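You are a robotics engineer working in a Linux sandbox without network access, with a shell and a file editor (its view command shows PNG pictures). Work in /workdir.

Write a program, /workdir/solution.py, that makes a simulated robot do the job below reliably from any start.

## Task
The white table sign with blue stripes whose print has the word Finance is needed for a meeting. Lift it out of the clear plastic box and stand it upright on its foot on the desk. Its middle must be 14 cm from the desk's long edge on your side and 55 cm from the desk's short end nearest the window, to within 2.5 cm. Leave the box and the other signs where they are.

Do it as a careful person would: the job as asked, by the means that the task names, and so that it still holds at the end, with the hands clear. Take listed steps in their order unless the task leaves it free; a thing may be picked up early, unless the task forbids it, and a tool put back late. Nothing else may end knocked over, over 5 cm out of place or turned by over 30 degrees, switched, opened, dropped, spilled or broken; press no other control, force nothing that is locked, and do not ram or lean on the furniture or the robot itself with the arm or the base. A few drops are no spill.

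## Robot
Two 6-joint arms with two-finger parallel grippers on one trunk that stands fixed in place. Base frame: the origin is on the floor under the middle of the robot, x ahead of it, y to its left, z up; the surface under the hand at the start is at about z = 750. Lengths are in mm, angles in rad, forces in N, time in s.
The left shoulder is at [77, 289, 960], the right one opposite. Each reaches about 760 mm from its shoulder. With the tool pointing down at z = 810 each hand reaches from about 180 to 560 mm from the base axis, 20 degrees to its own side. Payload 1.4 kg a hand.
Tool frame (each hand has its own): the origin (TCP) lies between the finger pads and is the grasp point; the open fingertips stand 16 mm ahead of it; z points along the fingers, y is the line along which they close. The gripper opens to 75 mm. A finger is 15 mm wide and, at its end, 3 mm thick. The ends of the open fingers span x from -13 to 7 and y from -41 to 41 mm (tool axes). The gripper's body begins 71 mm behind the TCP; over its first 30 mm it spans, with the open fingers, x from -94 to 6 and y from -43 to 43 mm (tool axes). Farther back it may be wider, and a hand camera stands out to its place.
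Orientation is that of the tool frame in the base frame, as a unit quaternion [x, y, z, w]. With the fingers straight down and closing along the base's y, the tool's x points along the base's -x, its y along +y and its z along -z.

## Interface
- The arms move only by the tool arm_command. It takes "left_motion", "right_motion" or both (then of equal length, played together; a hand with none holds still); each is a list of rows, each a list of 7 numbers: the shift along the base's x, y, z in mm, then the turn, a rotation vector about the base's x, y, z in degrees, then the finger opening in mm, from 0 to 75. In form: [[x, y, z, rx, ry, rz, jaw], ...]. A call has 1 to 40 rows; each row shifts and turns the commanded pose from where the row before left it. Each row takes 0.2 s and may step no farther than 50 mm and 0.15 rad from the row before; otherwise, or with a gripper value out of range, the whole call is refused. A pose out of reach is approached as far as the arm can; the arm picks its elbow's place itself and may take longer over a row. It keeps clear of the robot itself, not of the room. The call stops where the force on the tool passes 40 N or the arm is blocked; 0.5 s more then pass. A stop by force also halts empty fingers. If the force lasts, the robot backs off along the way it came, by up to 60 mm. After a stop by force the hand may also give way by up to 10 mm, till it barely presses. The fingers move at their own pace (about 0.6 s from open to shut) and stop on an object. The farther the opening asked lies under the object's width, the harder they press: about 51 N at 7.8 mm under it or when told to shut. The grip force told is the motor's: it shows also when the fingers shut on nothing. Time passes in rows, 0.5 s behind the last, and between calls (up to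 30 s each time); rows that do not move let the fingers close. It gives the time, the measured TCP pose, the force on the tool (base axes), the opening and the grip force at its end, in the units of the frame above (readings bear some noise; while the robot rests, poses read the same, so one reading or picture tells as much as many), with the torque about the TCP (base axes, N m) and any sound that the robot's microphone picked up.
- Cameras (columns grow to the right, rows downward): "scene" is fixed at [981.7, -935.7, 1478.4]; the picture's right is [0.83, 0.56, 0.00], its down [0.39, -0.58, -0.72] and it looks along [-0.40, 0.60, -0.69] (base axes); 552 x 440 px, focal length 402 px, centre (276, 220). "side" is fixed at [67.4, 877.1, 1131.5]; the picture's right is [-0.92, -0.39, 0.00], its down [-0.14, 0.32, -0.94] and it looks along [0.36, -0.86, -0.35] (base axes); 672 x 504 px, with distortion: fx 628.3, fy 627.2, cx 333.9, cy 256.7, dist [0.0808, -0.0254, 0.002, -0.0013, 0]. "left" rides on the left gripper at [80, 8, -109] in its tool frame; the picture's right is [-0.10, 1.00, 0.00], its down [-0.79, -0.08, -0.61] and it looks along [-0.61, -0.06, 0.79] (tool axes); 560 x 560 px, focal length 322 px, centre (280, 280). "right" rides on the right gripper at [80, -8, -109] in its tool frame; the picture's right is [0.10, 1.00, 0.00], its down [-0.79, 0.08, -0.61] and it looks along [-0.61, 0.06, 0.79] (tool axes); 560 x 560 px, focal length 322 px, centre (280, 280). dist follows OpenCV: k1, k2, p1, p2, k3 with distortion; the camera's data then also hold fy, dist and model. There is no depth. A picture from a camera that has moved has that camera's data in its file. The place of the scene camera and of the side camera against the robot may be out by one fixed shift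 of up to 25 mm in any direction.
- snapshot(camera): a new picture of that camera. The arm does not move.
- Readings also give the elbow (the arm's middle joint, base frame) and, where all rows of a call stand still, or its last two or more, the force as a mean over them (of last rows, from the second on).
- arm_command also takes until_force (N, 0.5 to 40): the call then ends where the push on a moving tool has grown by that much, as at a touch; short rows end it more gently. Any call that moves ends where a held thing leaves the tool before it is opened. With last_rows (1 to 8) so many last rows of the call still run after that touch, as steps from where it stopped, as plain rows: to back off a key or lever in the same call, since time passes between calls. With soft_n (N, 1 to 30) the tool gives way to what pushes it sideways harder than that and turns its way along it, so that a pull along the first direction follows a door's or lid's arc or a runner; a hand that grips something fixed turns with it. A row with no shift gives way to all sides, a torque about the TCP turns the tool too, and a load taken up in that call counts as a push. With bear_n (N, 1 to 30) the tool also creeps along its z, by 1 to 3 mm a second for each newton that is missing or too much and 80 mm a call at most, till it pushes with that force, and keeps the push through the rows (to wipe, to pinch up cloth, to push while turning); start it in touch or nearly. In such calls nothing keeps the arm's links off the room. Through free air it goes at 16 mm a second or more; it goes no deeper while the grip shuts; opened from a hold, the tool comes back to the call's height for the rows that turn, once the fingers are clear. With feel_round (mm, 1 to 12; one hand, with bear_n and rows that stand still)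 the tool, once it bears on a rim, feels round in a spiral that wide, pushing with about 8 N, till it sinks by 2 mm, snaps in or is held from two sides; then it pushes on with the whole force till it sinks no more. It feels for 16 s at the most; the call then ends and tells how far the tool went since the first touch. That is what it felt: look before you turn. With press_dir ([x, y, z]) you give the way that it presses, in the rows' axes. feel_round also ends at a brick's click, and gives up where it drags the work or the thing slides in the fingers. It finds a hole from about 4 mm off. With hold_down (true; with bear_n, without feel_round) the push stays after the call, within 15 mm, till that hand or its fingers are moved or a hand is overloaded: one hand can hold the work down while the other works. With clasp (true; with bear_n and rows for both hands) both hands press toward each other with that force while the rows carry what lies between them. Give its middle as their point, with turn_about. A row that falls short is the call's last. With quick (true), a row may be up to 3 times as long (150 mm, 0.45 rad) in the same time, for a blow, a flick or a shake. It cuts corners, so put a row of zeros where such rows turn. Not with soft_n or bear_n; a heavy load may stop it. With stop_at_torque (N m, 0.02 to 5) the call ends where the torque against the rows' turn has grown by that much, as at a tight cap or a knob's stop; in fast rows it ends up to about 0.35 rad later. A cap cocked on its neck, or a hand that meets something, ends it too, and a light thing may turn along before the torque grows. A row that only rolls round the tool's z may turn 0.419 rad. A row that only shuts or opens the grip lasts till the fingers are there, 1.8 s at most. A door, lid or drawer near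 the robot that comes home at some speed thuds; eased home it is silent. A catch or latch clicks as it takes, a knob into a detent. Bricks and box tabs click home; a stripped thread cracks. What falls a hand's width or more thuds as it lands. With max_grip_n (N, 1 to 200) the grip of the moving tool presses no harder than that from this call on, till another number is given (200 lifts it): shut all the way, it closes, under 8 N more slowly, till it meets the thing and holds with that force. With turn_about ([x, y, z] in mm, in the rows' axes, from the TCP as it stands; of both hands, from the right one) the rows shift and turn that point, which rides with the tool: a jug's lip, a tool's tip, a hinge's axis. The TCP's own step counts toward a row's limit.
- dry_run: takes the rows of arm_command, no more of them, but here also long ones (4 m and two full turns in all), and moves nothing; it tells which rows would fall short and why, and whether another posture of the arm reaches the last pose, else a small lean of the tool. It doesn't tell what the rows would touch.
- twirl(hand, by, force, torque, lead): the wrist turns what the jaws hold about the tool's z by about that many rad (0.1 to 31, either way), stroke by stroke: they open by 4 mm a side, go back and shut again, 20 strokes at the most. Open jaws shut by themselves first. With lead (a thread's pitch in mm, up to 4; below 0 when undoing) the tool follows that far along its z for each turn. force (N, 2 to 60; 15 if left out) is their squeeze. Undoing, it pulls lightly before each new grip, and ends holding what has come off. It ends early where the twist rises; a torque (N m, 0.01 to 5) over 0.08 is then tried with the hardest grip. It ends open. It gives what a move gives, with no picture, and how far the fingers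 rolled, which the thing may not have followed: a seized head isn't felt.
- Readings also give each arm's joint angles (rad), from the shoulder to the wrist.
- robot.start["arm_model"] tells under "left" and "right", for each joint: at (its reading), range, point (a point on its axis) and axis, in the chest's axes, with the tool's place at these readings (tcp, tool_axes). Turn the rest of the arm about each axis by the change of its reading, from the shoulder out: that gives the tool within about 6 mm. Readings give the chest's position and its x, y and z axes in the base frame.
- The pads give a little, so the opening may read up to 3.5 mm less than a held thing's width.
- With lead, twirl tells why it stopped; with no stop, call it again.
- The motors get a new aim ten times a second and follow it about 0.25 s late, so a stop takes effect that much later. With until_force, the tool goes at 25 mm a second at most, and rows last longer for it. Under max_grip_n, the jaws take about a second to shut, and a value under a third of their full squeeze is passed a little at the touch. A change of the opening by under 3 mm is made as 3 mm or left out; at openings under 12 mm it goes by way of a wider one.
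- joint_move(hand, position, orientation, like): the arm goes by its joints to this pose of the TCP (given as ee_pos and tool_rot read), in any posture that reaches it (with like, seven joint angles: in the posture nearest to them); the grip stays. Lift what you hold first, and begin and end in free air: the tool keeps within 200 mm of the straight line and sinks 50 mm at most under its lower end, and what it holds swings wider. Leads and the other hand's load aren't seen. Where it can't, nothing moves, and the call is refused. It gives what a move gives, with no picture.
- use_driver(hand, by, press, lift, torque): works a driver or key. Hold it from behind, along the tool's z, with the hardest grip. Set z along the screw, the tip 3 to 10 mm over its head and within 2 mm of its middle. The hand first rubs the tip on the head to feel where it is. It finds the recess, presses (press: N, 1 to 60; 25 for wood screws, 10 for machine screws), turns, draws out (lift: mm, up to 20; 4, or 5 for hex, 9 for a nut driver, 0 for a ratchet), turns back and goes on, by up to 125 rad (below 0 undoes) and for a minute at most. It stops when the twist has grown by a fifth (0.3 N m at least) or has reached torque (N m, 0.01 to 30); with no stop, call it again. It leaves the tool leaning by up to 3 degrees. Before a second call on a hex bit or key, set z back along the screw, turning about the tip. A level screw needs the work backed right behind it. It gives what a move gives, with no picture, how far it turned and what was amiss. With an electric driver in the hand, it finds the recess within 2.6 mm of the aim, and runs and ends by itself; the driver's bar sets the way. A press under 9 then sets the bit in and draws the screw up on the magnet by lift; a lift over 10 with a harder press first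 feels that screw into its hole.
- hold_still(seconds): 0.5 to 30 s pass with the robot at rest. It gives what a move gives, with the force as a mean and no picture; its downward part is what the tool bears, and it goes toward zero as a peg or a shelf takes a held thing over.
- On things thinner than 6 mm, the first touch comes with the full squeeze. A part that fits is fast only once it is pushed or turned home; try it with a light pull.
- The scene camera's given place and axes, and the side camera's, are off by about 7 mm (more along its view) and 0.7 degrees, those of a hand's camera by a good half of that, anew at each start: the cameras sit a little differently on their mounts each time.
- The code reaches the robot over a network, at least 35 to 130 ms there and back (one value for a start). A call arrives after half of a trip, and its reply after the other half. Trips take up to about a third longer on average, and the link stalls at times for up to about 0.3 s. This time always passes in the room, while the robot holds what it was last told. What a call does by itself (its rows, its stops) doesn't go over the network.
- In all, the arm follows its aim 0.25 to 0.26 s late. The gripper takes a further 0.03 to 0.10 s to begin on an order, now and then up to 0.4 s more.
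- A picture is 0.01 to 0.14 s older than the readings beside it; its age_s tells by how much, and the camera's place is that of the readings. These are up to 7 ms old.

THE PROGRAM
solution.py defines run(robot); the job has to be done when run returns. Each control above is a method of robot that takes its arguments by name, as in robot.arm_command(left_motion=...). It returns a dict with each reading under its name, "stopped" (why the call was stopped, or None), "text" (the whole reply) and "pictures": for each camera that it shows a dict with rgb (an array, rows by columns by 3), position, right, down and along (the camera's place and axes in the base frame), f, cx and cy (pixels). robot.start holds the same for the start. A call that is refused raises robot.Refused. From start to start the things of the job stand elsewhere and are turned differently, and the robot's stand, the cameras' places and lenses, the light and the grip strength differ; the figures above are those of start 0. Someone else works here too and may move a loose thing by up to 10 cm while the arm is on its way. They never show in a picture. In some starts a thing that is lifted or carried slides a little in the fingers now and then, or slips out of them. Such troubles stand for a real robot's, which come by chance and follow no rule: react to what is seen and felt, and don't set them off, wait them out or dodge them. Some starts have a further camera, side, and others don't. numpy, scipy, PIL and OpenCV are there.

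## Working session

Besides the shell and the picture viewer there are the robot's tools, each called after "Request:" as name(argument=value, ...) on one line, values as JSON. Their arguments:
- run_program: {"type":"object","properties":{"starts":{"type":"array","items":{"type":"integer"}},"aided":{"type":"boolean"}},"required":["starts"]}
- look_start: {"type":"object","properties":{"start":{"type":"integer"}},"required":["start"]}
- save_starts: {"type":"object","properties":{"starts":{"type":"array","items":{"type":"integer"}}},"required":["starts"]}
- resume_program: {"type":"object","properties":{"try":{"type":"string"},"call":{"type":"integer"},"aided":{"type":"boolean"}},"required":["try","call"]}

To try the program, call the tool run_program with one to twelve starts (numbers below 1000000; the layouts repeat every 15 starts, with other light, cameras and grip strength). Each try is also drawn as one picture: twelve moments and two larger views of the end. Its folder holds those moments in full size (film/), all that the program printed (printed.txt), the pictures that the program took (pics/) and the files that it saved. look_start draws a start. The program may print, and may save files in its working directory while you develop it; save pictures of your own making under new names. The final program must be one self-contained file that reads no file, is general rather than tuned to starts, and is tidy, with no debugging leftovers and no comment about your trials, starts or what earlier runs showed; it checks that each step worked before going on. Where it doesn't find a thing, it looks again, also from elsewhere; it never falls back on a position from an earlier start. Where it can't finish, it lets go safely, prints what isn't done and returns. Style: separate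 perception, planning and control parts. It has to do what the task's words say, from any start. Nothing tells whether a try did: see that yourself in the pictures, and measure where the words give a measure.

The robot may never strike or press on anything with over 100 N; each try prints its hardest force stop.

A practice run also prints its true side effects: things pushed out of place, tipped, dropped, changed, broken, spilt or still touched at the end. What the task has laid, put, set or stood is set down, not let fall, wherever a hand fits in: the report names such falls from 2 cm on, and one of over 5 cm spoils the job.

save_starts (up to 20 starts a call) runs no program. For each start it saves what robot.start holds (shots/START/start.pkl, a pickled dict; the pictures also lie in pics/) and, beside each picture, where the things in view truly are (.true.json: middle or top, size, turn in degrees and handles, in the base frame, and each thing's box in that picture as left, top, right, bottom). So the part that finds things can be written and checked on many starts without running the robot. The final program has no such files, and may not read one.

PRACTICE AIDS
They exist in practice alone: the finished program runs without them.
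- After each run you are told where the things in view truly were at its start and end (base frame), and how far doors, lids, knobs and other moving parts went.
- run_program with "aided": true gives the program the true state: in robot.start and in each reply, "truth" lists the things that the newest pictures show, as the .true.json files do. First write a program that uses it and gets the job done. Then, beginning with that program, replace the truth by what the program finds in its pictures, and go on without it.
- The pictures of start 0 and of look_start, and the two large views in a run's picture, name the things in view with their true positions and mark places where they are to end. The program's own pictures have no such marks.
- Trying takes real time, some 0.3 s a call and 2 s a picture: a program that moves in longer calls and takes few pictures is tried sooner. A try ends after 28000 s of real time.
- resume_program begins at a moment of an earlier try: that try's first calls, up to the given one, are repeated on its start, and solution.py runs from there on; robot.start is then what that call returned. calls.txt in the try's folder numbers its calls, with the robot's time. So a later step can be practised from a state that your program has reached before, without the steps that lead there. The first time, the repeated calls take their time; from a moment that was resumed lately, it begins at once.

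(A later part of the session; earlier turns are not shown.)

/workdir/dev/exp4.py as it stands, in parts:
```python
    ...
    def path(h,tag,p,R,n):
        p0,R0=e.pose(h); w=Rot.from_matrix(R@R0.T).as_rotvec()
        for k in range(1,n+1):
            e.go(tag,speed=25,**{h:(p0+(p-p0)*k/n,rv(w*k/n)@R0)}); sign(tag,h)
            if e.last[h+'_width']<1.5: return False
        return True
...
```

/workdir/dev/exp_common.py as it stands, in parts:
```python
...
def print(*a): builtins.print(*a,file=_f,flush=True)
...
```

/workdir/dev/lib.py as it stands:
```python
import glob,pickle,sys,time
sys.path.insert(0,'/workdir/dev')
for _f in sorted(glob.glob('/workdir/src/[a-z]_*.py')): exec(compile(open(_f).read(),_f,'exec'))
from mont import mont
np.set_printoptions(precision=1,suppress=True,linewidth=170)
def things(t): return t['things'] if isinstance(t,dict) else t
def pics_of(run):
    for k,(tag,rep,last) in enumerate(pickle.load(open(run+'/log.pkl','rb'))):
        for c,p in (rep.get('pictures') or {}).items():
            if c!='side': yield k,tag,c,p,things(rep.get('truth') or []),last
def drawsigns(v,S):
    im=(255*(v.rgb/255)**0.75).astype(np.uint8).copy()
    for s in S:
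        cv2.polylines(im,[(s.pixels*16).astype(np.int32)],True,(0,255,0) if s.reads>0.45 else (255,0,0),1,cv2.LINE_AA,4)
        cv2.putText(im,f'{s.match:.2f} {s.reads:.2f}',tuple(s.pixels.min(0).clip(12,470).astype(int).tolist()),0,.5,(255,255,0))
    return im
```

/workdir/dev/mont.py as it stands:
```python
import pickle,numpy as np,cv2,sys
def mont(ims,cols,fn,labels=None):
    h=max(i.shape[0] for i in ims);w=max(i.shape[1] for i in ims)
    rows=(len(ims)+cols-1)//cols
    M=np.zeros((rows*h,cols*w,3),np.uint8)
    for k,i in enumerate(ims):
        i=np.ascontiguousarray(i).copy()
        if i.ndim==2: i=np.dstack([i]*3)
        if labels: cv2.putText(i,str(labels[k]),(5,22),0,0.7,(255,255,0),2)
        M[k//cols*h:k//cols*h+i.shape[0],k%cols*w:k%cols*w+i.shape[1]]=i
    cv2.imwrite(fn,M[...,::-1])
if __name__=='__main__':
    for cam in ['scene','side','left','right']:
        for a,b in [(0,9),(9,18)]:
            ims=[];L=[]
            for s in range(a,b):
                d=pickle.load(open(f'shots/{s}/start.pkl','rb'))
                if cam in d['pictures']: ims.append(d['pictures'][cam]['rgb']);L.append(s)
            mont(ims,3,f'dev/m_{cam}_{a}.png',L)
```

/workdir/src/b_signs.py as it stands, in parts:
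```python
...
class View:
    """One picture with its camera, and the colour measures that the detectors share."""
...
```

View /workdir/dev/v.png

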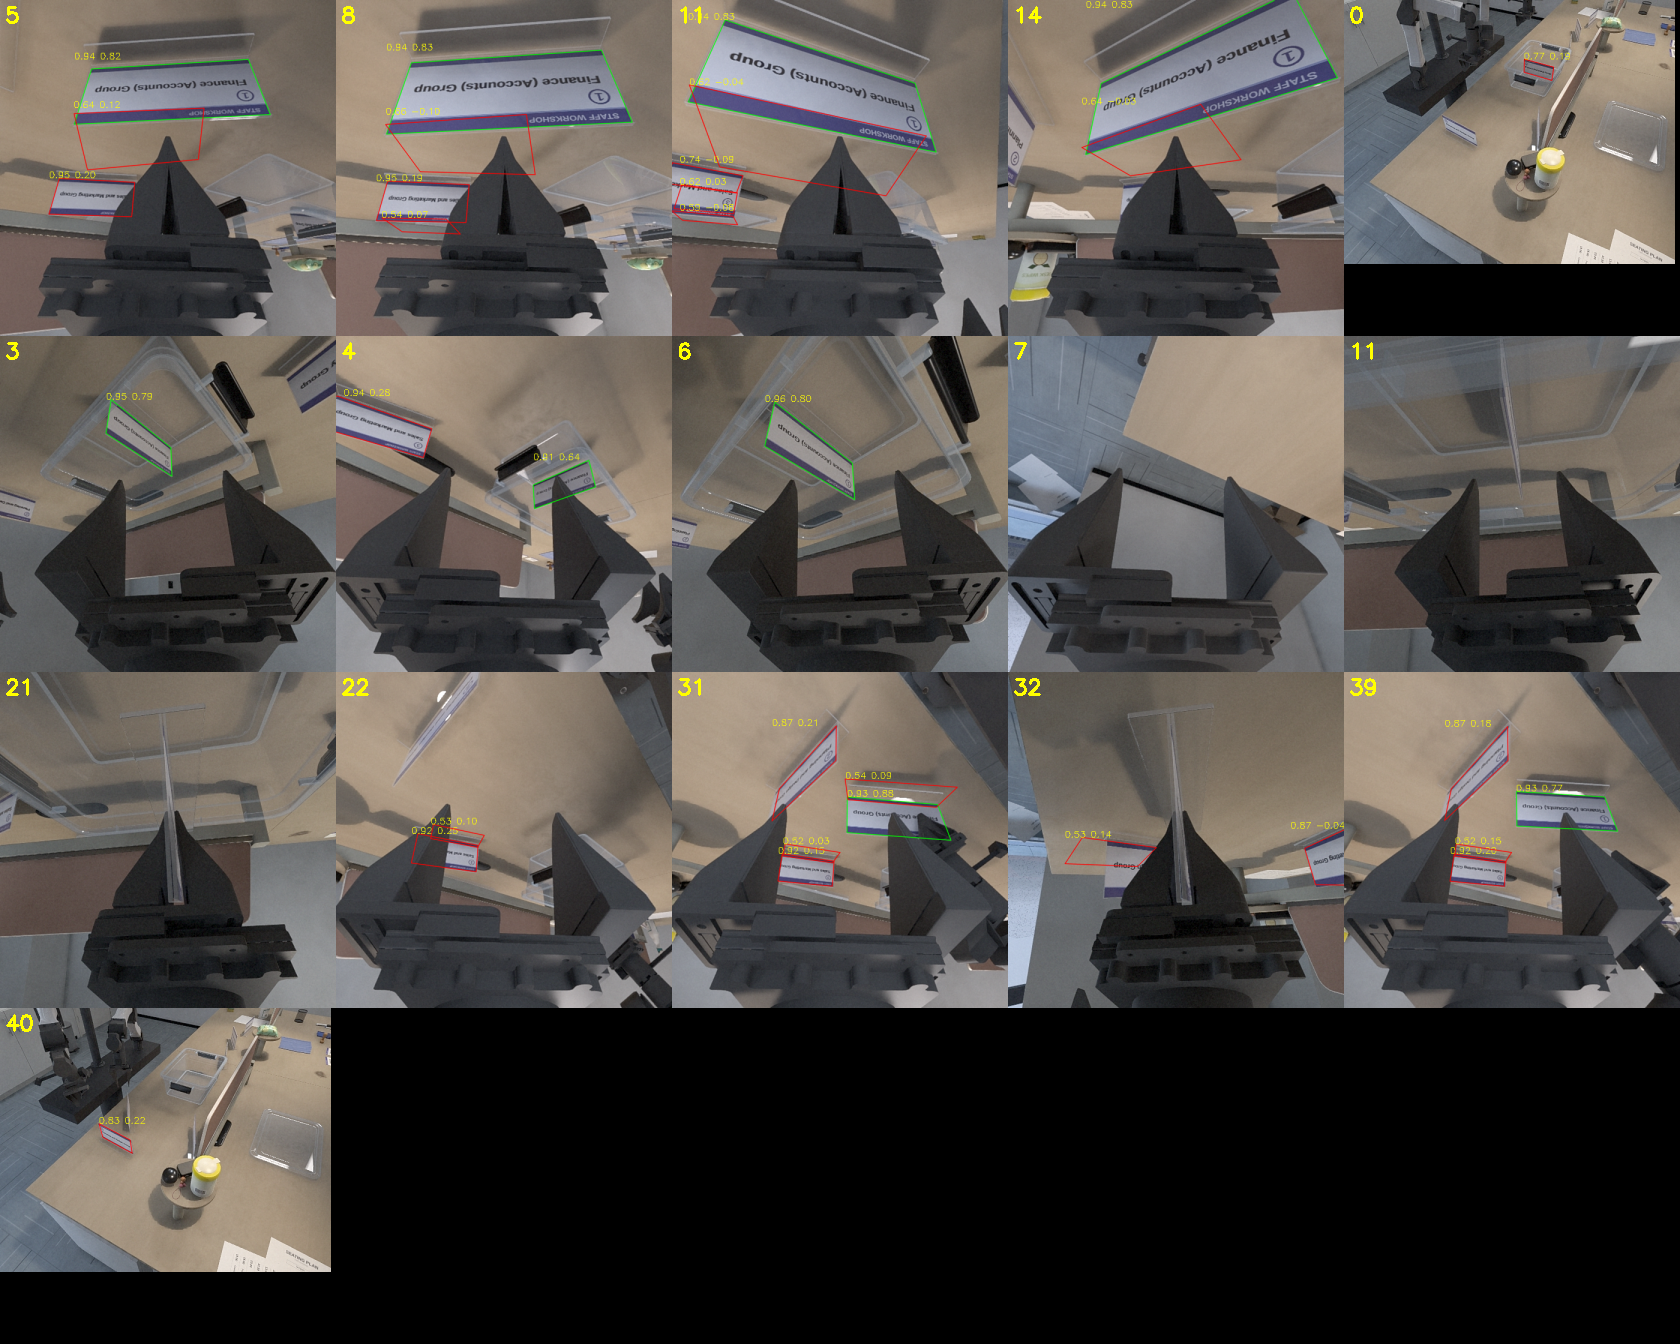

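```bash
cd /workdir; python3 - <<'E'
import sys;sys.path.insert(0,'dev')
from lib import *
ims=[]
for f,(x,y) in [('runs/003_start0/pics/061_right.png',(330,60)),('runs/005_start6/pics/047_right.png',(400,30)),('runs/005_start2/pics/008_right.png',(130,110)),('shots/2/pics/000_side.png',(160,420))]:
    im=cv2.imread(f)[...,::-1][y:y+80,x:x+100];ims.append(cv2.resize((255*(im/255)**.75).astype(np.uint8),None,fx=4,fy=4,interpolation=cv2.INTER_CUBIC))
mont(ims,4,'dev/v.png')
for s in range(0,20,2):
    d=pickle.load(open(f'shots/{s}/start.pkl','rb'));v=View(d['pictures']['left'])
    print(s,np.round(np.percentile(v.warm[:230],[1,10,30,50,90])*100),np.round(np.percentile(v.grey[:230],[1,10,50,90])))
E
```

```text
0 [-14.  -8.  33.  37.  41.] [ 35.  51.  81. 114.]
2 [-21. -14.  -1.  30.  34.] [34. 60. 81. 95.]
4 [-7. -5. -2. 31. 35.] [ 36.  52.  89. 110.]
6 [-28. -14.  28.  30.  32.] [ 15.  39.  86. 105.]
8 [-15.  -7.  28.  29.  30.] [46. 65. 76. 88.]
10 [-8. 25. 28. 29. 31.] [ 32.  61.  89. 103.]
12 [-16.  -8.  31.  33.  34.] [35. 50. 83. 98.]
14 [-20. -17. -12.  28.  31.] [ 35.  52.  90. 111.]
16 [-8. 15. 20. 22. 23.] [ 47.  63.  98. 116.]
18 [-20. -14.  -9.  27.  32.] [19. 31. 73. 99.]
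```

View /workdir/dev/v.png

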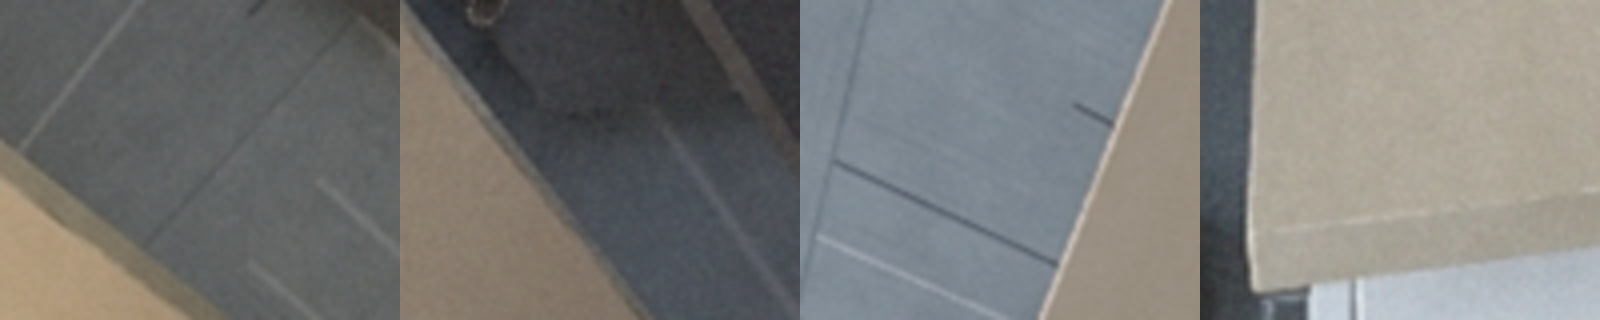

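```bash
cd /workdir && ls . src dev runs && cat src/a_head.py src/b_signs.py
```

```text
.:
dev
pics
runs
shots
solution.py
src
start0

dev:
card0.py
card_ref.npy
exp1.py
exp2.py
exp3.py
exp4.py
exp5.py
exp_common.py
geo.py
kin.py
lib.py
m_left_0.png
m_left_9.png
m_right_0.png
m_right_9.png
m_scene_0.png
m_scene_9.png
m_side_0.png
m_side_9.png
mont.py
show.py
slides.py
t_sign.py
v.png

runs:
002_start0
003_start0
003_start2
003_start4
004_start1
004_start2
004_start3
004_start4
004_start6
004_start8
005_start1
005_start2
005_start6
005_start8
006_start6

src:
a_head.py
b_signs.py
"""Lift the Finance table sign out of the clear box and stand it at its place on the desk.

Lengths are in mm and in the robot's base frame unless said otherwise.
The file has four parts: perception, planning, control, and the job itself.
"""
from dataclasses import dataclass

import cv2
import numpy as np
from scipy.optimize import least_squares
from scipy.spatial.transform import Rotation

# The task.
FROM_EDGE, FROM_END, TOLERANCE = 140.0, 550.0, 25.0
DESK_Z = 750.0

# The sign: a printed card in an upright plate on a flat foot.
SIGN_LENGTH, FOOT_WIDTH = 200.0, 50.0
CARD_W, CARD_H = 197.0, 95.0
ABOVE_CARD_MIDDLE, BELOW_CARD_MIDDLE = 49.5, 58.0

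UP = np.array([0.0, 0.0, 1.0])


def unit(v):
    return np.asarray(v, float) / np.linalg.norm(v)


def turn(rotvec):
    return Rotation.from_rotvec(rotvec).as_matrix()


def rotvec(matrix):
    return Rotation.from_matrix(matrix).as_rotvec()


def level(azimuth):
    """The horizontal unit vector at this angle (rad) from the base's x."""
    return np.array([np.cos(azimuth), np.sin(azimuth), 0.0])


def azimuth_of(v):
    return float(np.arctan2(v[1], v[0]))


def angle_between(a, b):
    return float(np.arccos(np.clip(unit(a) @ unit(b), -1, 1)))


@dataclass
class Pose:
    p: np.ndarray
    R: np.ndarray

    def __matmul__(self, other):
        return Pose(self.p + self.R @ other.p, self.R @ other.R)

    def inverse(self):
        return Pose(-self.R.T @ self.p, self.R.T)

    def apply(self, points):
        return np.asarray(points, float) @ self.R.T + self.p

    def shifted(self, shift):
        return Pose(self.p + shift, self.R)

    def turned(self, by, about=None):
        """Turned by a rotation vector about a point (its own origin if none is given)."""
        R = turn(by)
        return Pose(self.p if about is None else about + R @ (self.p - about), R @ self.R)

    def toward(self, other, share):
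        return Pose(self.p + share * (other.p - self.p), turn(share * rotvec(other.R @ self.R.T)) @ self.R)


# ============================================================================================
# Perception
# ============================================================================================

class View:
    """One picture with its camera, and the colour measures that the detectors share."""

    def __init__(self, picture):
        self.rgb = picture["rgb"].astype(np.float32)
        axes = np.column_stack([picture["right"], picture["down"], picture["along"]])
        self.camera = Pose(np.array(picture["position"], float), Rotation.from_matrix(axes).as_matrix())
        f = picture["f"]
        self.K = np.array([[f, 0, picture["cx"] - 0.5], [0, f, picture["cy"] - 0.5], [0, 0, 1.0]])
        self.grey = self.rgb.mean(axis=2)
        red, green, blue = np.log(cv2.GaussianBlur(self.rgb, (0, 0), 0.8) + 10).transpose(2, 0, 1)
        self.violet = 0.7 * blue + 0.3 * red - green
        self.warm = red - blue

    def project(self, points, camera=None):
        local = (camera or self.camera).inverse().apply(points) @ self.K.T
        return local[..., :2] / np.maximum(local[..., 2:], 1e-6)

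    def rays(self, pixels, camera=None):
        pixels = np.asarray(pixels, float)
        local = np.concatenate([pixels, np.ones(pixels.shape[:-1] + (1,))], axis=-1) @ np.linalg.inv(self.K).T
        return local @ (camera or self.camera).R.T

    def on_level(self, pixels, z, camera=None):
        """Where the pixels' rays meet the horizontal plane at z."""
        origin, rays = (camera or self.camera).p, self.rays(pixels, camera)
        return origin + rays * (z - origin[2]) / np.minimum(rays[..., 2:], -1e-6)


# ---- Signs. A sign's pose is its card's: x along the print, y up the card, z out of its face.

TOP_STRIPE, BOTTOM_STRIPE = 15.5, 8.5
CARD_CORNERS = np.array([[-1, 1, 0], [1, 1, 0], [1, -1, 0], [-1, -1, 0]]) * [CARD_W / 2, CARD_H / 2, 0]
SIGN_CORNERS = np.array([[x, y, z] for x in (-SIGN_LENGTH / 2, SIGN_LENGTH / 2) for y, z in (
    (ABOVE_CARD_MIDDLE, 0), (-BELOW_CARD_MIDDLE, -FOOT_WIDTH / 2), (-BELOW_CARD_MIDDLE, FOOT_WIDTH / 2))])

WANTED_PRINT, WANTED_WORD = "Finance (Accounts) Group", "Finance"
LETTER_WIDTHS = {" ": 278, "i": 278, "(": 333, ")": 333, "t": 333, "r": 389, "a": 556, "c": 556,
                 "e": 556, "s": 556, "A": 722, "G": 778}  # thousandths of the type size; others 611
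TYPE_SIZE, BASELINE = 13.75, 56.2


def draw_card(margin, scale=8):
    """The wanted card's stripes and ink as two coverage maps of 1 mm a pixel, and the word's box."""
    size = (int(CARD_H + 2 * margin) * scale, int(CARD_W + 2 * margin) * scale)
    stripes, ink = np.zeros(size, np.uint8), np.zeros(size, np.uint8)

    def at(x, y):
        return int((x + margin) * scale), int((y + margin) * scale)

    for top, bottom in ((0, TOP_STRIPE), (CARD_H - BOTTOM_STRIPE, CARD_H)):
        (x0, y0), (x1, y1) = at(0, top), at(CARD_W, bottom)
        stripes[y0:y1, x0:x1] = 255
    cv2.circle(ink, at(17.9, 29.9), int(8.3 * scale), 200, int(1.5 * scale))
    cv2.line(ink, at(18, 25.7), at(18, 33.7), 200, int(1.6 * scale))
    widths = np.array([LETTER_WIDTHS.get(letter, 611) for letter in WANTED_PRINT]) * TYPE_SIZE / 1000
    lefts = (CARD_W - widths.sum()) / 2 + np.concatenate([[0], np.cumsum(widths)])
    font_scale, stroke = 0.385 * scale, int(1.9 * scale)
    for letter, left, width in zip(WANTED_PRINT, lefts, widths):
        glyph = np.zeros((24 * scale, 24 * scale), np.uint8)
        cv2.putText(glyph, letter, (4 * scale, int(15.2 * scale)), cv2.FONT_HERSHEY_SIMPLEX, font_scale, 255, stroke)
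        columns = np.flatnonzero(glyph.any(axis=0))
        if len(columns):
            (x0, y0), (x1, _) = at(left + 0.7, BASELINE - 16), at(left + width - 0.6, 0)
            glyph = cv2.resize(glyph[:, columns[0]:columns[-1] + 1], (x1 - x0, 24 * scale))
            ink[y0:y0 + 24 * scale, x0:x1] |= glyph
    maps = [cv2.resize(m, None, fx=1 / scale, fy=1 / scale, interpolation=cv2.INTER_AREA).astype(np.float32) / 255
            for m in (stripes, ink)]
    rows = slice(int(margin + BASELINE - 12), int(margin + BASELINE + 4))
    word = rows, slice(int(margin + lefts[0] - 2), int(margin + lefts[len(WANTED_WORD)] + 3))
    line = rows, slice(int(margin + lefts[0] - 2), int(margin + lefts[-1] + 2))
    return maps[0], maps[1], word, line


@dataclass
class Sign:
    pose: Pose
    view: View
    match: float     # how well the stripes and the white field fit, 0 to 1
    reads: float     # how well the print agrees with the wanted one, -1 to 1
    visible: float   # the share of the card that nothing hides

    @property
    def lean(self):
        return angle_between(self.pose.R[:, 1], UP)

    @property
    def pixels(self):
        return self.view.project(self.pose.apply(CARD_CORNERS))


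class SignFinder:
    """Finds table signs by their stripes and fits the drawn card to the picture for a full pose."""

    MARGIN = 8

    def __init__(self):
        self.stripes, self.ink, self.word, self.line = draw_card(self.MARGIN)
        self.card = np.zeros_like(self.stripes)
        self.card[self.MARGIN:-self.MARGIN, self.MARGIN:-self.MARGIN] = 1
        self.white = 1 - np.maximum(self.stripes, self.ink)

    def find(self, view, expected=()):
        """All signs in the view; the expected poses are tried besides the stripes that are seen."""
        signs, drafts = [], []
        for guess in list(expected) + list(self._guesses(view)):
            draft = self._slide(view, self._facing(view, guess))
            if draft is not None:
                drafts.append(draft)
        drafts.sort(key=lambda draft: -draft[0])
        for _, pose in drafts[:24]:
            if any(self._covers(sign, pose) and sign.match > 0.8 for sign in signs):
                continue
            sign = self._fit(view, pose)
            if sign is not None:
                signs.append(sign)
        signs.sort(key=lambda sign: -(sign.match + 0.3 * sign.reads + 0.2 * sign.visible))
        return [sign for k, sign in enumerate(signs) if not any(self._covers(s, sign.pose) for s in signs[:k])]

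    @staticmethod
    def _covers(sign, pose):
        middle = sign.view.project(pose.p)
        return cv2.pointPolygonTest(sign.pixels.astype(np.float32), tuple(map(float, middle)), False) >= 0

    @staticmethod
    def _facing(view, pose):
        """Both faces bear the same print: take the one that the camera sees."""
        return pose if pose.R[:, 2] @ (view.camera.p - pose.p) > 0 else Pose(pose.p, pose.R * [-1, 1, -1])

    @staticmethod
    def _stripe_ends(view):
        found = []
        for threshold in (0.4, 0.28, 0.19):
            count, labels, stats, _ = cv2.connectedComponentsWithStats((view.violet > threshold).astype(np.uint8))
            for k in np.flatnonzero(stats[1:, cv2.CC_STAT_AREA] > 30) + 1:
                x, y, w, h, area = stats[k]
                points = np.argwhere(labels[y:y + h, x:x + w] == k)[:, ::-1] + [x, y]
                middle = points.mean(axis=0)
                spread, axes = np.linalg.eigh(np.cov(points.T))
                along = (points - middle) @ axes[:, 1]
                if np.ptp(along) < 25 or spread[1] < 12 * spread[0] or area < 0.4 * np.ptp(along) * np.sqrt(12 * spread[0]):
                    continue
                ends = middle + np.outer(np.percentile(along, [1, 99]), axes[:, 1])
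                if not any(min(np.abs(ends - e).max(), np.abs(ends[::-1] - e).max()) < 5 for e in found):
                    found.append(ends)
        return sorted(found, key=lambda e: -np.linalg.norm(e[1] - e[0]))[:16]

    def _guesses(self, view):
        """Poses of standing and of lying signs that would put a stripe where one is seen."""
        for ends in self._stripe_ends(view):
            if view.rays(ends)[:, 2].max() > -0.05:
                continue
            slope = view.on_level(ends, view.camera.p[2] - 1) - view.camera.p
            full_length_z = view.camera.p[2] - CARD_W / np.linalg.norm(slope[1] - slope[0])
            along = unit(slope[1] - slope[0])
            for roll, stripe_z in ((0, 100), (1.8, 5), (-1.8, 5)):
                up = turn(along * roll) @ UP
                axes = np.column_stack([along, up, np.cross(along, up)])
                heights = [DESK_Z + stripe_z]
                if DESK_Z - 80 < full_length_z < view.camera.p[2] - 60:
                    heights.append(full_length_z)
                for z in heights:
                    middle = view.on_level(ends, z).mean(axis=0)
                    if np.linalg.norm(middle - view.camera.p) < 1500:
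                        yield Pose(middle - up * (CARD_H - TOP_STRIPE) / 2, axes)

    @staticmethod
    def _homography(view, pose):
        local = view.camera.inverse() @ pose
        return view.K @ np.column_stack([local.R[:, 0], local.R[:, 1], local.p])

    def _rectify(self, view, pose, step, extra=0):
        """Violet, grey and in-picture maps of the card's plane, and the map from their pixels to mm."""
        rows, columns = (int(round((n + 2 * extra) / step)) for n in self.card.shape)
        grid = np.array([[step, 0, -step * (columns - 1) / 2], [0, -step, step * (rows - 1) / 2], [0, 0, 1]])
        warp = self._homography(view, pose) @ grid
        flags = cv2.INTER_LINEAR | cv2.WARP_INVERSE_MAP
        maps = [cv2.warpPerspective(m, warp, (columns, rows), flags=flags, borderMode=cv2.BORDER_CONSTANT, borderValue=v)
                for m, v in ((view.violet, 0), (view.grey, -1e4))]
        inside = (maps[1] >= 0).astype(np.float32)
        return maps[0], maps[1] * inside, inside, grid

    @staticmethod
    def _in_sight(view, pose):
        depth = view.camera.inverse().apply(pose.apply(CARD_CORNERS))[:, 2]
        return depth.min() > 40 and pose.R[:, 2] @ unit(view.camera.p - pose.p) > 0.1

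    def _slide(self, view, pose, step=4, reach=92):
        """Shifts a guess in its own plane to where the stripes fit best."""
        if not self._in_sight(view, pose):
            return None
        violet, grey, _, _ = self._rectify(view, pose, step, reach)
        size = tuple(int(round(n / step)) for n in self.card.shape[::-1])
        stripes, white = (cv2.GaussianBlur(cv2.resize(m, size, interpolation=cv2.INTER_AREA), (0, 0), 1)
                          for m in (self.stripes, self.white))
        score = 0.7 * cv2.matchTemplate(cv2.GaussianBlur(np.clip(violet, 0.05, 0.5), (0, 0), 1), stripes, cv2.TM_CCOEFF_NORMED)
        score += 0.3 * cv2.matchTemplate(grey, white[2:-2, 2:-2], cv2.TM_CCOEFF_NORMED)[2:-2, 2:-2]
        _, best, _, (column, row) = cv2.minMaxLoc(score)
        shift = np.array([column - (score.shape[1] - 1) / 2, (score.shape[0] - 1) / 2 - row, 0]) * step
        return (best, pose.shifted(pose.R @ shift)) if best > 0.25 else None

    @staticmethod
    def _contrast(image, weight, blur, window):
        """The image, blurred, less its local mean and over its local spread: free of light and haze."""
        def mean(values, sigma):
            return cv2.GaussianBlur(values * weight, (0, 0), sigma) / (cv2.GaussianBlur(weight, (0, 0), sigma) + 1e-3)

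        def wide_mean(values):
            box = (int(window * 3) | 1,) * 2
            return cv2.blur(cv2.blur(values * weight, box), box) / (cv2.blur(cv2.blur(weight, box), box) + 1e-3)

        image = mean(image, blur)
        image -= wide_mean(image)
        power = wide_mean(image * image)
        return image / np.sqrt(power + 0.1 * power.mean() + 1e-9)

    def _compare(self, view, pose, step, blur):
        """The picture and the model as (seen, drawn, weight) for the stripes and for the brightness."""
        violet, grey, inside, grid = self._rectify(view, pose, step)
        stripes, white, card = (cv2.resize(m, grey.shape[::-1], interpolation=cv2.INTER_AREA)
                                for m in (self.stripes, self.white, self.card))
        paper = np.percentile(grey[white * card > 0.9], 75)
        dark = ((grey < 0.45 * paper) & (violet < 0.22) & (card > 0)).astype(np.uint8)
        kernel = np.ones((int(6 / step) | 1,) * 2, np.uint8)
        free = inside * (1 - cv2.dilate(cv2.morphologyEx(dark, cv2.MORPH_OPEN, kernel), kernel))
        corners = view.project(pose.apply(CARD_CORNERS))
        width = np.linalg.norm(corners[1] + corners[2] - corners[0] - corners[3]) / 2
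        height = cv2.contourArea(corners.astype(np.float32)) / width
        soft = np.minimum(0.8 * np.array([CARD_W / width, CARD_H / max(height, 1)]), 6) / step
        stripes, white = (cv2.GaussianBlur(m, (0, 0), sigmaX=soft[0], sigmaY=soft[1]) for m in (stripes, white))
        core = (cv2.GaussianBlur(card, (0, 0), sigmaX=soft[0], sigmaY=soft[1]) > 0.95) * free
        layers = [(self._contrast(seen, weight, blur / step, 14 / step),
                   self._contrast(drawn, weight, blur / step, 14 / step), weight)
                  for seen, drawn, weight in ((np.maximum(violet, 0), stripes, free), (grey, white, core))]
        return layers, grid, float((free * card).sum() / card.sum())

    def _fit(self, view, start):
        """Gauss-Newton from coarse to fine; a weak pull keeps the card near the guessed attitude."""
        pose, match = start, 0.0
        for step, blur, rounds, needed in ((3, 6, 6, 0.45), (2, 3, 6, 0.55), (1, 1.5, 4, 0.55), (1, 0.8, 4, 0.5)):
            for _ in range(rounds):
                if not self._in_sight(view, pose):
                    return None
                layers, grid, visible = self._compare(view, pose, step, blur)
                if visible < 0.35:
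                    return None
                change = self._correction(view, pose, start, layers, grid, step, blur)
                pose = pose.turned(change[3:]).shifted(change[:3])
                if np.abs(change * [1, 1, 1, 100, 100, 100]).max() < 0.1 * blur:
                    break
            match = min(self._agreement(*layer) for layer in layers)
            if match < needed:
                return None
        seen, drawn, weight = layers[1]
        reads = [self._reading(seen[box], drawn[box], weight[box]) for box in (self.word, self.line)
                 if weight[box].mean() > 0.3]
        return Sign(pose, view, match, float(np.mean(reads)) if reads else 0.0, visible)

    def _correction(self, view, pose, start, layers, grid, step, blur):
        base = self._homography(view, pose) @ grid
        rows, columns = np.indices(layers[0][0].shape, dtype=np.float32)
        points = np.stack([columns, rows, np.ones_like(rows)]).reshape(3, -1)
        flows = []
        for change in np.diag([1, 1, 1, 0.01, 0.01, 0.01]):
            moved = self._homography(view, pose.turned(change[3:]).shifted(change[:3])) @ grid
            d = (np.linalg.solve(base, moved - base) / change.sum()).astype(np.float32) @ points
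            flows.append(d[:2] - points[:2] * d[2])
        flows = np.array(flows)
        normal = np.diag([0, 0, 0, 1, 1, 1]) / 0.15 ** 2
        gradient = normal @ np.concatenate([np.zeros(3), rotvec(pose.R @ start.R.T)])
        for seen, drawn, weight in layers:
            down, across = np.gradient((seen + drawn) / 2)
            jacobian = flows[:, 0] * across.ravel() + flows[:, 1] * down.ravel()
            error = (seen - drawn).ravel()
            trust = weight.ravel() / (1 + error ** 2) * (step / blur) ** 2 * 0.3
            normal = normal + (jacobian * trust) @ jacobian.T
            gradient = gradient + (jacobian * trust) @ error
        return -np.linalg.solve(normal + 1e-4 * np.eye(6), gradient)

    @staticmethod
    def _agreement(seen, drawn, weight):
        a, b = (m - (m * weight).sum() / (weight.sum() + 1e-6) for m in (seen, drawn))
        return float((a * b * weight).sum() / np.sqrt((a * a * weight).sum() * (b * b * weight).sum() + 1e-9))

    def _reading(self, seen, drawn, weight):
        """Agreement of the letters alone: what all lines of print share is taken out first."""
        def letters(m):
            return m - cv2.blur(m * weight, (31, 1)) / (cv2.blur(weight, (31, 1)) + 1e-3)

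        return self._agreement(letters(seen), letters(drawn), weight)
```

```bash
cd /workdir && cat dev/lib.py dev/kin.py dev/exp_common.py dev/exp4.py dev/show.py dev/t_sign.py
```

```text
import glob,pickle,sys,time
sys.path.insert(0,'/workdir/dev')
for _f in sorted(glob.glob('/workdir/src/[a-z]_*.py')): exec(compile(open(_f).read(),_f,'exec'))
from mont import mont
np.set_printoptions(precision=1,suppress=True,linewidth=170)
def things(t): return t['things'] if isinstance(t,dict) else t
def pics_of(run):
    for k,(tag,rep,last) in enumerate(pickle.load(open(run+'/log.pkl','rb'))):
        for c,p in (rep.get('pictures') or {}).items():
            if c!='side': yield k,tag,c,p,things(rep.get('truth') or []),last
def drawsigns(v,S):
    im=(255*(v.rgb/255)**0.75).astype(np.uint8).copy()
    for s in S:
        cv2.polylines(im,[(s.pixels*16).astype(np.int32)],True,(0,255,0) if s.reads>0.45 else (255,0,0),1,cv2.LINE_AA,4)
        cv2.putText(im,f'{s.match:.2f} {s.reads:.2f}',tuple(s.pixels.min(0).clip(12,470).astype(int).tolist()),0,.5,(255,255,0))
    return im
import numpy as np
from scipy.spatial.transform import Rotation as Rot
from scipy.optimize import least_squares
def rv(v): return Rot.from_rotvec(v).as_matrix()
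def toolR(yaw,tilt,lean=0):
    return rv([0,0,np.radians(yaw)])@rv([np.radians(lean),0,0])@rv([0,-np.radians(tilt),0])@np.diag([-1.,1,-1])
class Arm:
    def __init__(s,start,side):
        m=start['arm_model'][side]; s.idx=[0,1,3,4,5,6]
        s.at=np.array(m['at'])[s.idx]; s.rng=np.array(m['range'])[s.idx]
        c=np.array(start['chest position'])
        s.pt=np.array(m['point'])[s.idx]+c; s.ax=np.array(m['axis'])[s.idx]; s.ax/=np.linalg.norm(s.ax,axis=1)[:,None]
        s.tcp=np.array(m['tcp'])+c; s.R=Rot.from_matrix(np.array(m['tool_axes']).T).as_matrix()
    def fk(s,q,full=False):
        R=np.eye(3);t=np.zeros(3);P=[];A=[]
        for i in range(6):
            P.append(R@s.pt[i]+t);A.append(R@s.ax[i])
            r=rv(s.ax[i]*(q[i]-s.at[i])); t=t+R@(s.pt[i]-r@s.pt[i]); R=R@r
        if full: return R@s.tcp+t,R@s.R,np.array(P),np.array(A)
        return R@s.tcp+t,R@s.R
    def ik(s,p,R,q0=None):
        q=s.at.copy() if q0 is None else q0.copy()
        for it in range(100):
            pp,RR,P,A=s.fk(q,True)
            e=np.r_[p-pp,200*Rot.from_matrix(R@RR.T).as_rotvec()]
            if np.linalg.norm(e)<0.1: break
            J=np.vstack([np.cross(A,pp-P).T,200*A.T])
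            d=np.linalg.solve(J.T@J+100*np.eye(6),J.T@e); d*=min(1,0.3/np.abs(d).max())
            q=np.clip(q+d,s.rng[:,0],s.rng[:,1])
        return q,np.linalg.norm(e)
def mount(start,h):
    p=np.array(start[h+'_ee_pos']);R=Rot.from_quat(start[h+'_tool_rot']).as_matrix();pic=start['pictures'][h]
    return R.T@(pic['position']-p),R.T@np.c_[pic['right'],pic['down'],pic['along']]
def look(h,cam,target,up=25,az=None):
    sg=1 if h=='left' else -1
    mp=np.array([80,8*sg,-109.]); mR=Rot.from_matrix(np.array([[-.1*sg,1,0],[-.79,-.08*sg,-.61],[-.61,-.06*sg,.79]]).T).as_matrix()
    d=np.array(target,float)-cam; a=np.arctan2(d[1],d[0]) if az is None else np.radians(az); e=np.arctan2(d[0]*np.cos(a)+d[1]*np.sin(a),-d[2])+np.radians(up)
    al=np.array([np.sin(e)*np.cos(a),np.sin(e)*np.sin(a),-np.cos(e)]); ri=np.array([-np.sin(a),np.cos(a),0]); C=np.c_[ri,np.cross(al,ri),al]
    R=C@mR.T
    return np.array(cam,float)-R@mp,R
import pickle, time, builtins
_f=open("dbg.txt","w")
def print(*a): builtins.print(*a,file=_f,flush=True)
np.set_printoptions(precision=1,suppress=True,linewidth=160)
class Ex:
    def __init__(s,robot):
        s.r=robot; s.last=robot.start; s.log=[('start',robot.start,robot.start)]; s.jaw={}
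        s.arm={h:Arm(robot.start,h) for h in ('left','right')}
        for h in s.arm: s.jaw[h]=75
        s.truth=robot.start.get('truth')
    def pose(s,h): return np.array(s.last[h+'_ee_pos']),Rot.from_quat(s.last[h+'_tool_rot']).as_matrix()
    def note(s,tag,rep):
        if 'left_ee_pos' in rep: s.last=rep
        if rep.get('truth'): s.truth=rep['truth']
        s.log.append((tag,rep,s.last))
        return rep
    def rows(s,h,p,R,n,jaw):
        p0,R0=s.pose(h); dp=np.array(p,float)-p0; w=Rot.from_matrix(R@R0.T).as_rotvec()
        u=np.linspace(0,1,n+1); u=u*u*(3-2*u); du=np.diff(u)
        return [list(map(float,np.r_[dp*k,np.degrees(w)*k,jaw])) for k in du]
    def go(s,tag,speed=40,fix=0,**tg):
        kw={k:tg.pop(k) for k in list(tg) if k not in('left','right')}
        for it in range(fix+1):
            n=2
            for h,t in tg.items():
                p0,R0=s.pose(h)
                n=max(n,int(np.ceil(1.5*np.linalg.norm(t[0]-p0)/speed)),int(np.ceil(1.5*Rot.from_matrix(t[1]@R0.T).magnitude()/0.14)))
            a={}
            for h,t in tg.items():
                if len(t)>2: s.jaw[h]=t[2]
                a[h+'_motion']=s.rows(h,t[0],t[1],n,s.jaw[h])
            rep=s.note(tag,s.r.arm_command(**a,**kw))
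            for h,t in tg.items():
                p,R=s.pose(h)
                print(tag,h,'t',rep['time'],'tgt',np.array(t[0]),'err',p-t[0],np.degrees(Rot.from_matrix(R@t[1].T).as_rotvec()),'F',rep[h+'_force'],'w',rep[h+'_width'],rep[h+'_grip_force'],rep['stopped'],s.extra(rep))
        return rep
    def extra(s,rep): return [l for l in rep['text'].split('\n') if not any(k in l for k in('time:','_ee_','_tool_','_force','_torque','_width','_joint','_elbow','chest','joints allow'))]
    def step(s,tag,h,d,n=1,jaw=None,**kw):
        if jaw is not None: s.jaw[h]=jaw
        rep=s.note(tag,s.r.arm_command(**{h+'_motion':[[*map(float,np.array(d)/n),0,0,0,s.jaw[h]]]*n},**kw))
        print(tag,h,'t',rep['time'],'pos',s.pose(h)[0],'F',rep[h+'_force'],'T',rep[h+'_wrist_torque'],'w',rep[h+'_width'],rep[h+'_grip_force'],rep['stopped'],s.extra(rep))
    def snap(s,tag,c):
        return s.note(tag,s.r.snapshot(camera=c))
    def save(s): pickle.dump(s.log,open('log.pkl','wb'))
def things(tr):
    return tr['things'] if isinstance(tr,dict) else tr
def run(robot):
    e=Ex(robot)
    try: go(e,robot)
    finally: e.save()
def go(e,robot):
    A=np.array
    T=things(robot.start['truth'])
    box=[t for t in T if t['name']=='clear storage box'][0]
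    others=[A(t['centre']) for t in T if t['name']=='table sign' and np.linalg.norm(A(t['centre'])-box['centre'])>100]
    last=[A(box['centre'])]
    def sign(tag='',h='left'):
        S=[t for t in things(e.truth) if t['name']=='table sign']
        t=min(S,key=lambda t:np.linalg.norm(A(t['centre'])-last[0])); 
        if np.linalg.norm(A(t['centre'])-last[0])<200: last[0]=A(t['centre'])
        p,R=e.pose(h)
        print('SIGN',tag,'t',e.last['time'],t['centre'],t['yaw'],t['tilt'],t['foot_top_z'],'| intool',R.T@(A(t['centre'])-p),e.last[h+'_width'],e.last[h+'_grip_force'],e.last['stopped']); return t
    desk=[t for t in T if t['name']=='right desk'][0]
    goal=A(desk['top'])+[-150,-70,0]; ex=goal[0]-140; ey=goal[1]-550
    e.go('up',left=(e.pose('left')[0]*[1,1,0]+[0,0,1030],toolR(0,10)),right=(e.pose('right')[0]*[1,1,0]+[0,0,1030],toolR(0,10)))
    e.go('survey',left=(A([380,400,1070]),toolR(-35,26)),right=(A([380,-180,1080]),toolR(45,24)))
    e.snap('survey','left'); e.snap('survey','right')
    c=A(sign()['centre'])
    e.go('view2',left=(A([c[0]-90,c[1]+130,980]),toolR(-35,22)),right=(A([ex+30,ey+160,1020]),toolR(-65,15)))
    e.snap('view2','left');e.snap('view2','right')
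    def path(h,tag,p,R,n):
        p0,R0=e.pose(h); w=Rot.from_matrix(R@R0.T).as_rotvec()
        for k in range(1,n+1):
            e.go(tag,speed=25,**{h:(p0+(p-p0)*k/n,rv(w*k/n)@R0)}); sign(tag,h)
            if e.last[h+'_width']<1.5: return False
        return True
    def pick(h,tilt,off,top):
        for attempt in range(3):
            t=sign('look',h); c=A(t['centre']); y=(t['yaw']+90)%180-90
            if t['tilt']>10: return None
            u=A([np.cos(np.radians(y)),np.sin(np.radians(y)),0]); R=toolR(y,tilt); g=c-off*u+[0,0,8]
            e.go('pre',**{h:(g+[0,0,100]-10*u,R,60)}); e.snap('pre',h)
            t=sign('pre',h)
            if np.linalg.norm(A(t['centre'])-c)>3: continue
            e.go('down',speed=15,fix=1,**{h:(g,R)}); sign('down',h)
            e.step('close',h,[0,0,0],3,jaw=0); sign('close',h)
            if path(h,'lift',g+[0,0,70],R,3) and path(h,'lift',(g-10*u)*[1,1,0]+[0,0,top],toolR(y,tilt+0),3): return True
            e.snap('lost',h); e.go('lost',**{h:(e.pose(h)[0]*[1,1,0]+[0,0,960],e.pose(h)[1],60)});e.snap('lost',h)
    def put(h,p,R):
        if not path(h,'lower',p+[0,0,30],R,3): return False
        e.snap('over','right' if h=='left' else 'scene'); e.snap('over',h)
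        for k in range(12):
            e.step('set',h,[0,0,-5])
            if sign('set',h)['foot_top_z'][0]<751: break
        e.step('open',h,[0,0,0],3,jaw=50); sign('open',h)
        e.go('away',**{h:(e.pose(h)[0]+[-15,0,130],R)}); sign('away',h); return True
    e.go('rback',right=(A([270,-520,1020]),toolR(0,10)))
    e.go('rback',right=(A([300,-380,1020]),toolR(40,20)))
    tilt=35; off=58
    if not pick('left',tilt,off,985): return
    yaw=np.degrees(np.arctan2(goal[1]-300,goal[0]-60))+8; u=A([np.cos(np.radians(yaw)),np.sin(np.radians(yaw)),0])
    g2=goal-off*u+[0,0,62]; R=toolR(yaw,tilt)
    e.snap('held','left'); e.snap('held','right')
    e.go('rback',right=(A([260,-450,1000]),toolR(35,20)))
    if not path('left','carry',A([330,50,990]),toolR(-40,tilt),2): return
    if not path('left','carry',g2*[1,1,0]+[-30,50,980],R,2): return
    if not put('left',g2,R): return
    e.snap('end','right'); e.snap('end','scene')
    print('GOAL',goal);sign('end')
import sys,cv2,glob,os
sys.path.insert(0,'/workdir/dev')
from mont import mont
d=sys.argv[1];cols=int(sys.argv[2]);sc=float(sys.argv[3])
ims=[];L=[]
for a in sys.argv[4:]:
    for f in sorted(glob.glob(f'{d}/pics/{a}*.png')):
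        ims.append(cv2.resize(cv2.imread(f)[...,::-1],None,fx=sc,fy=sc,interpolation=cv2.INTER_AREA));L.append(os.path.basename(f)[:-4])
mont(ims,cols,'/workdir/dev/v.png',L)
from lib import *
F=SignFinder();ims=[];Lb=[]
for run in sys.argv[1:]:
  for k,tag,c,p,T,last in pics_of(run):
    if tag=='start' and c!='scene': continue
    v=View(p);t=time.time();S=F.find(v);t=time.time()-t
    out=[]
    for s in S:
        TT=[x for x in T if x['name']=='table sign']
        x=min(TT,key=lambda x:np.linalg.norm(s.pose.p-x['centre']))
        out.append(f"[m{s.match:.2f} r{s.reads:.2f} v{s.visible:.1f} d{s.pose.p-x['centre']-[0,0,4]} yaw{x['yaw']:.0f}{(np.degrees(azimuth_of(s.pose.R[:,0]))-x['yaw']+90)%180-90:+.0f} l{np.degrees(s.lean):.0f}]")
    print(run[-10:],k,tag,c,f'{t:.1f}s',*out)
    ims.append(cv2.resize(drawsigns(v,S),None,fx=.6,fy=.6,interpolation=cv2.INTER_AREA));Lb.append(k)
mont(ims,5,'/workdir/dev/v.png',Lb)
```

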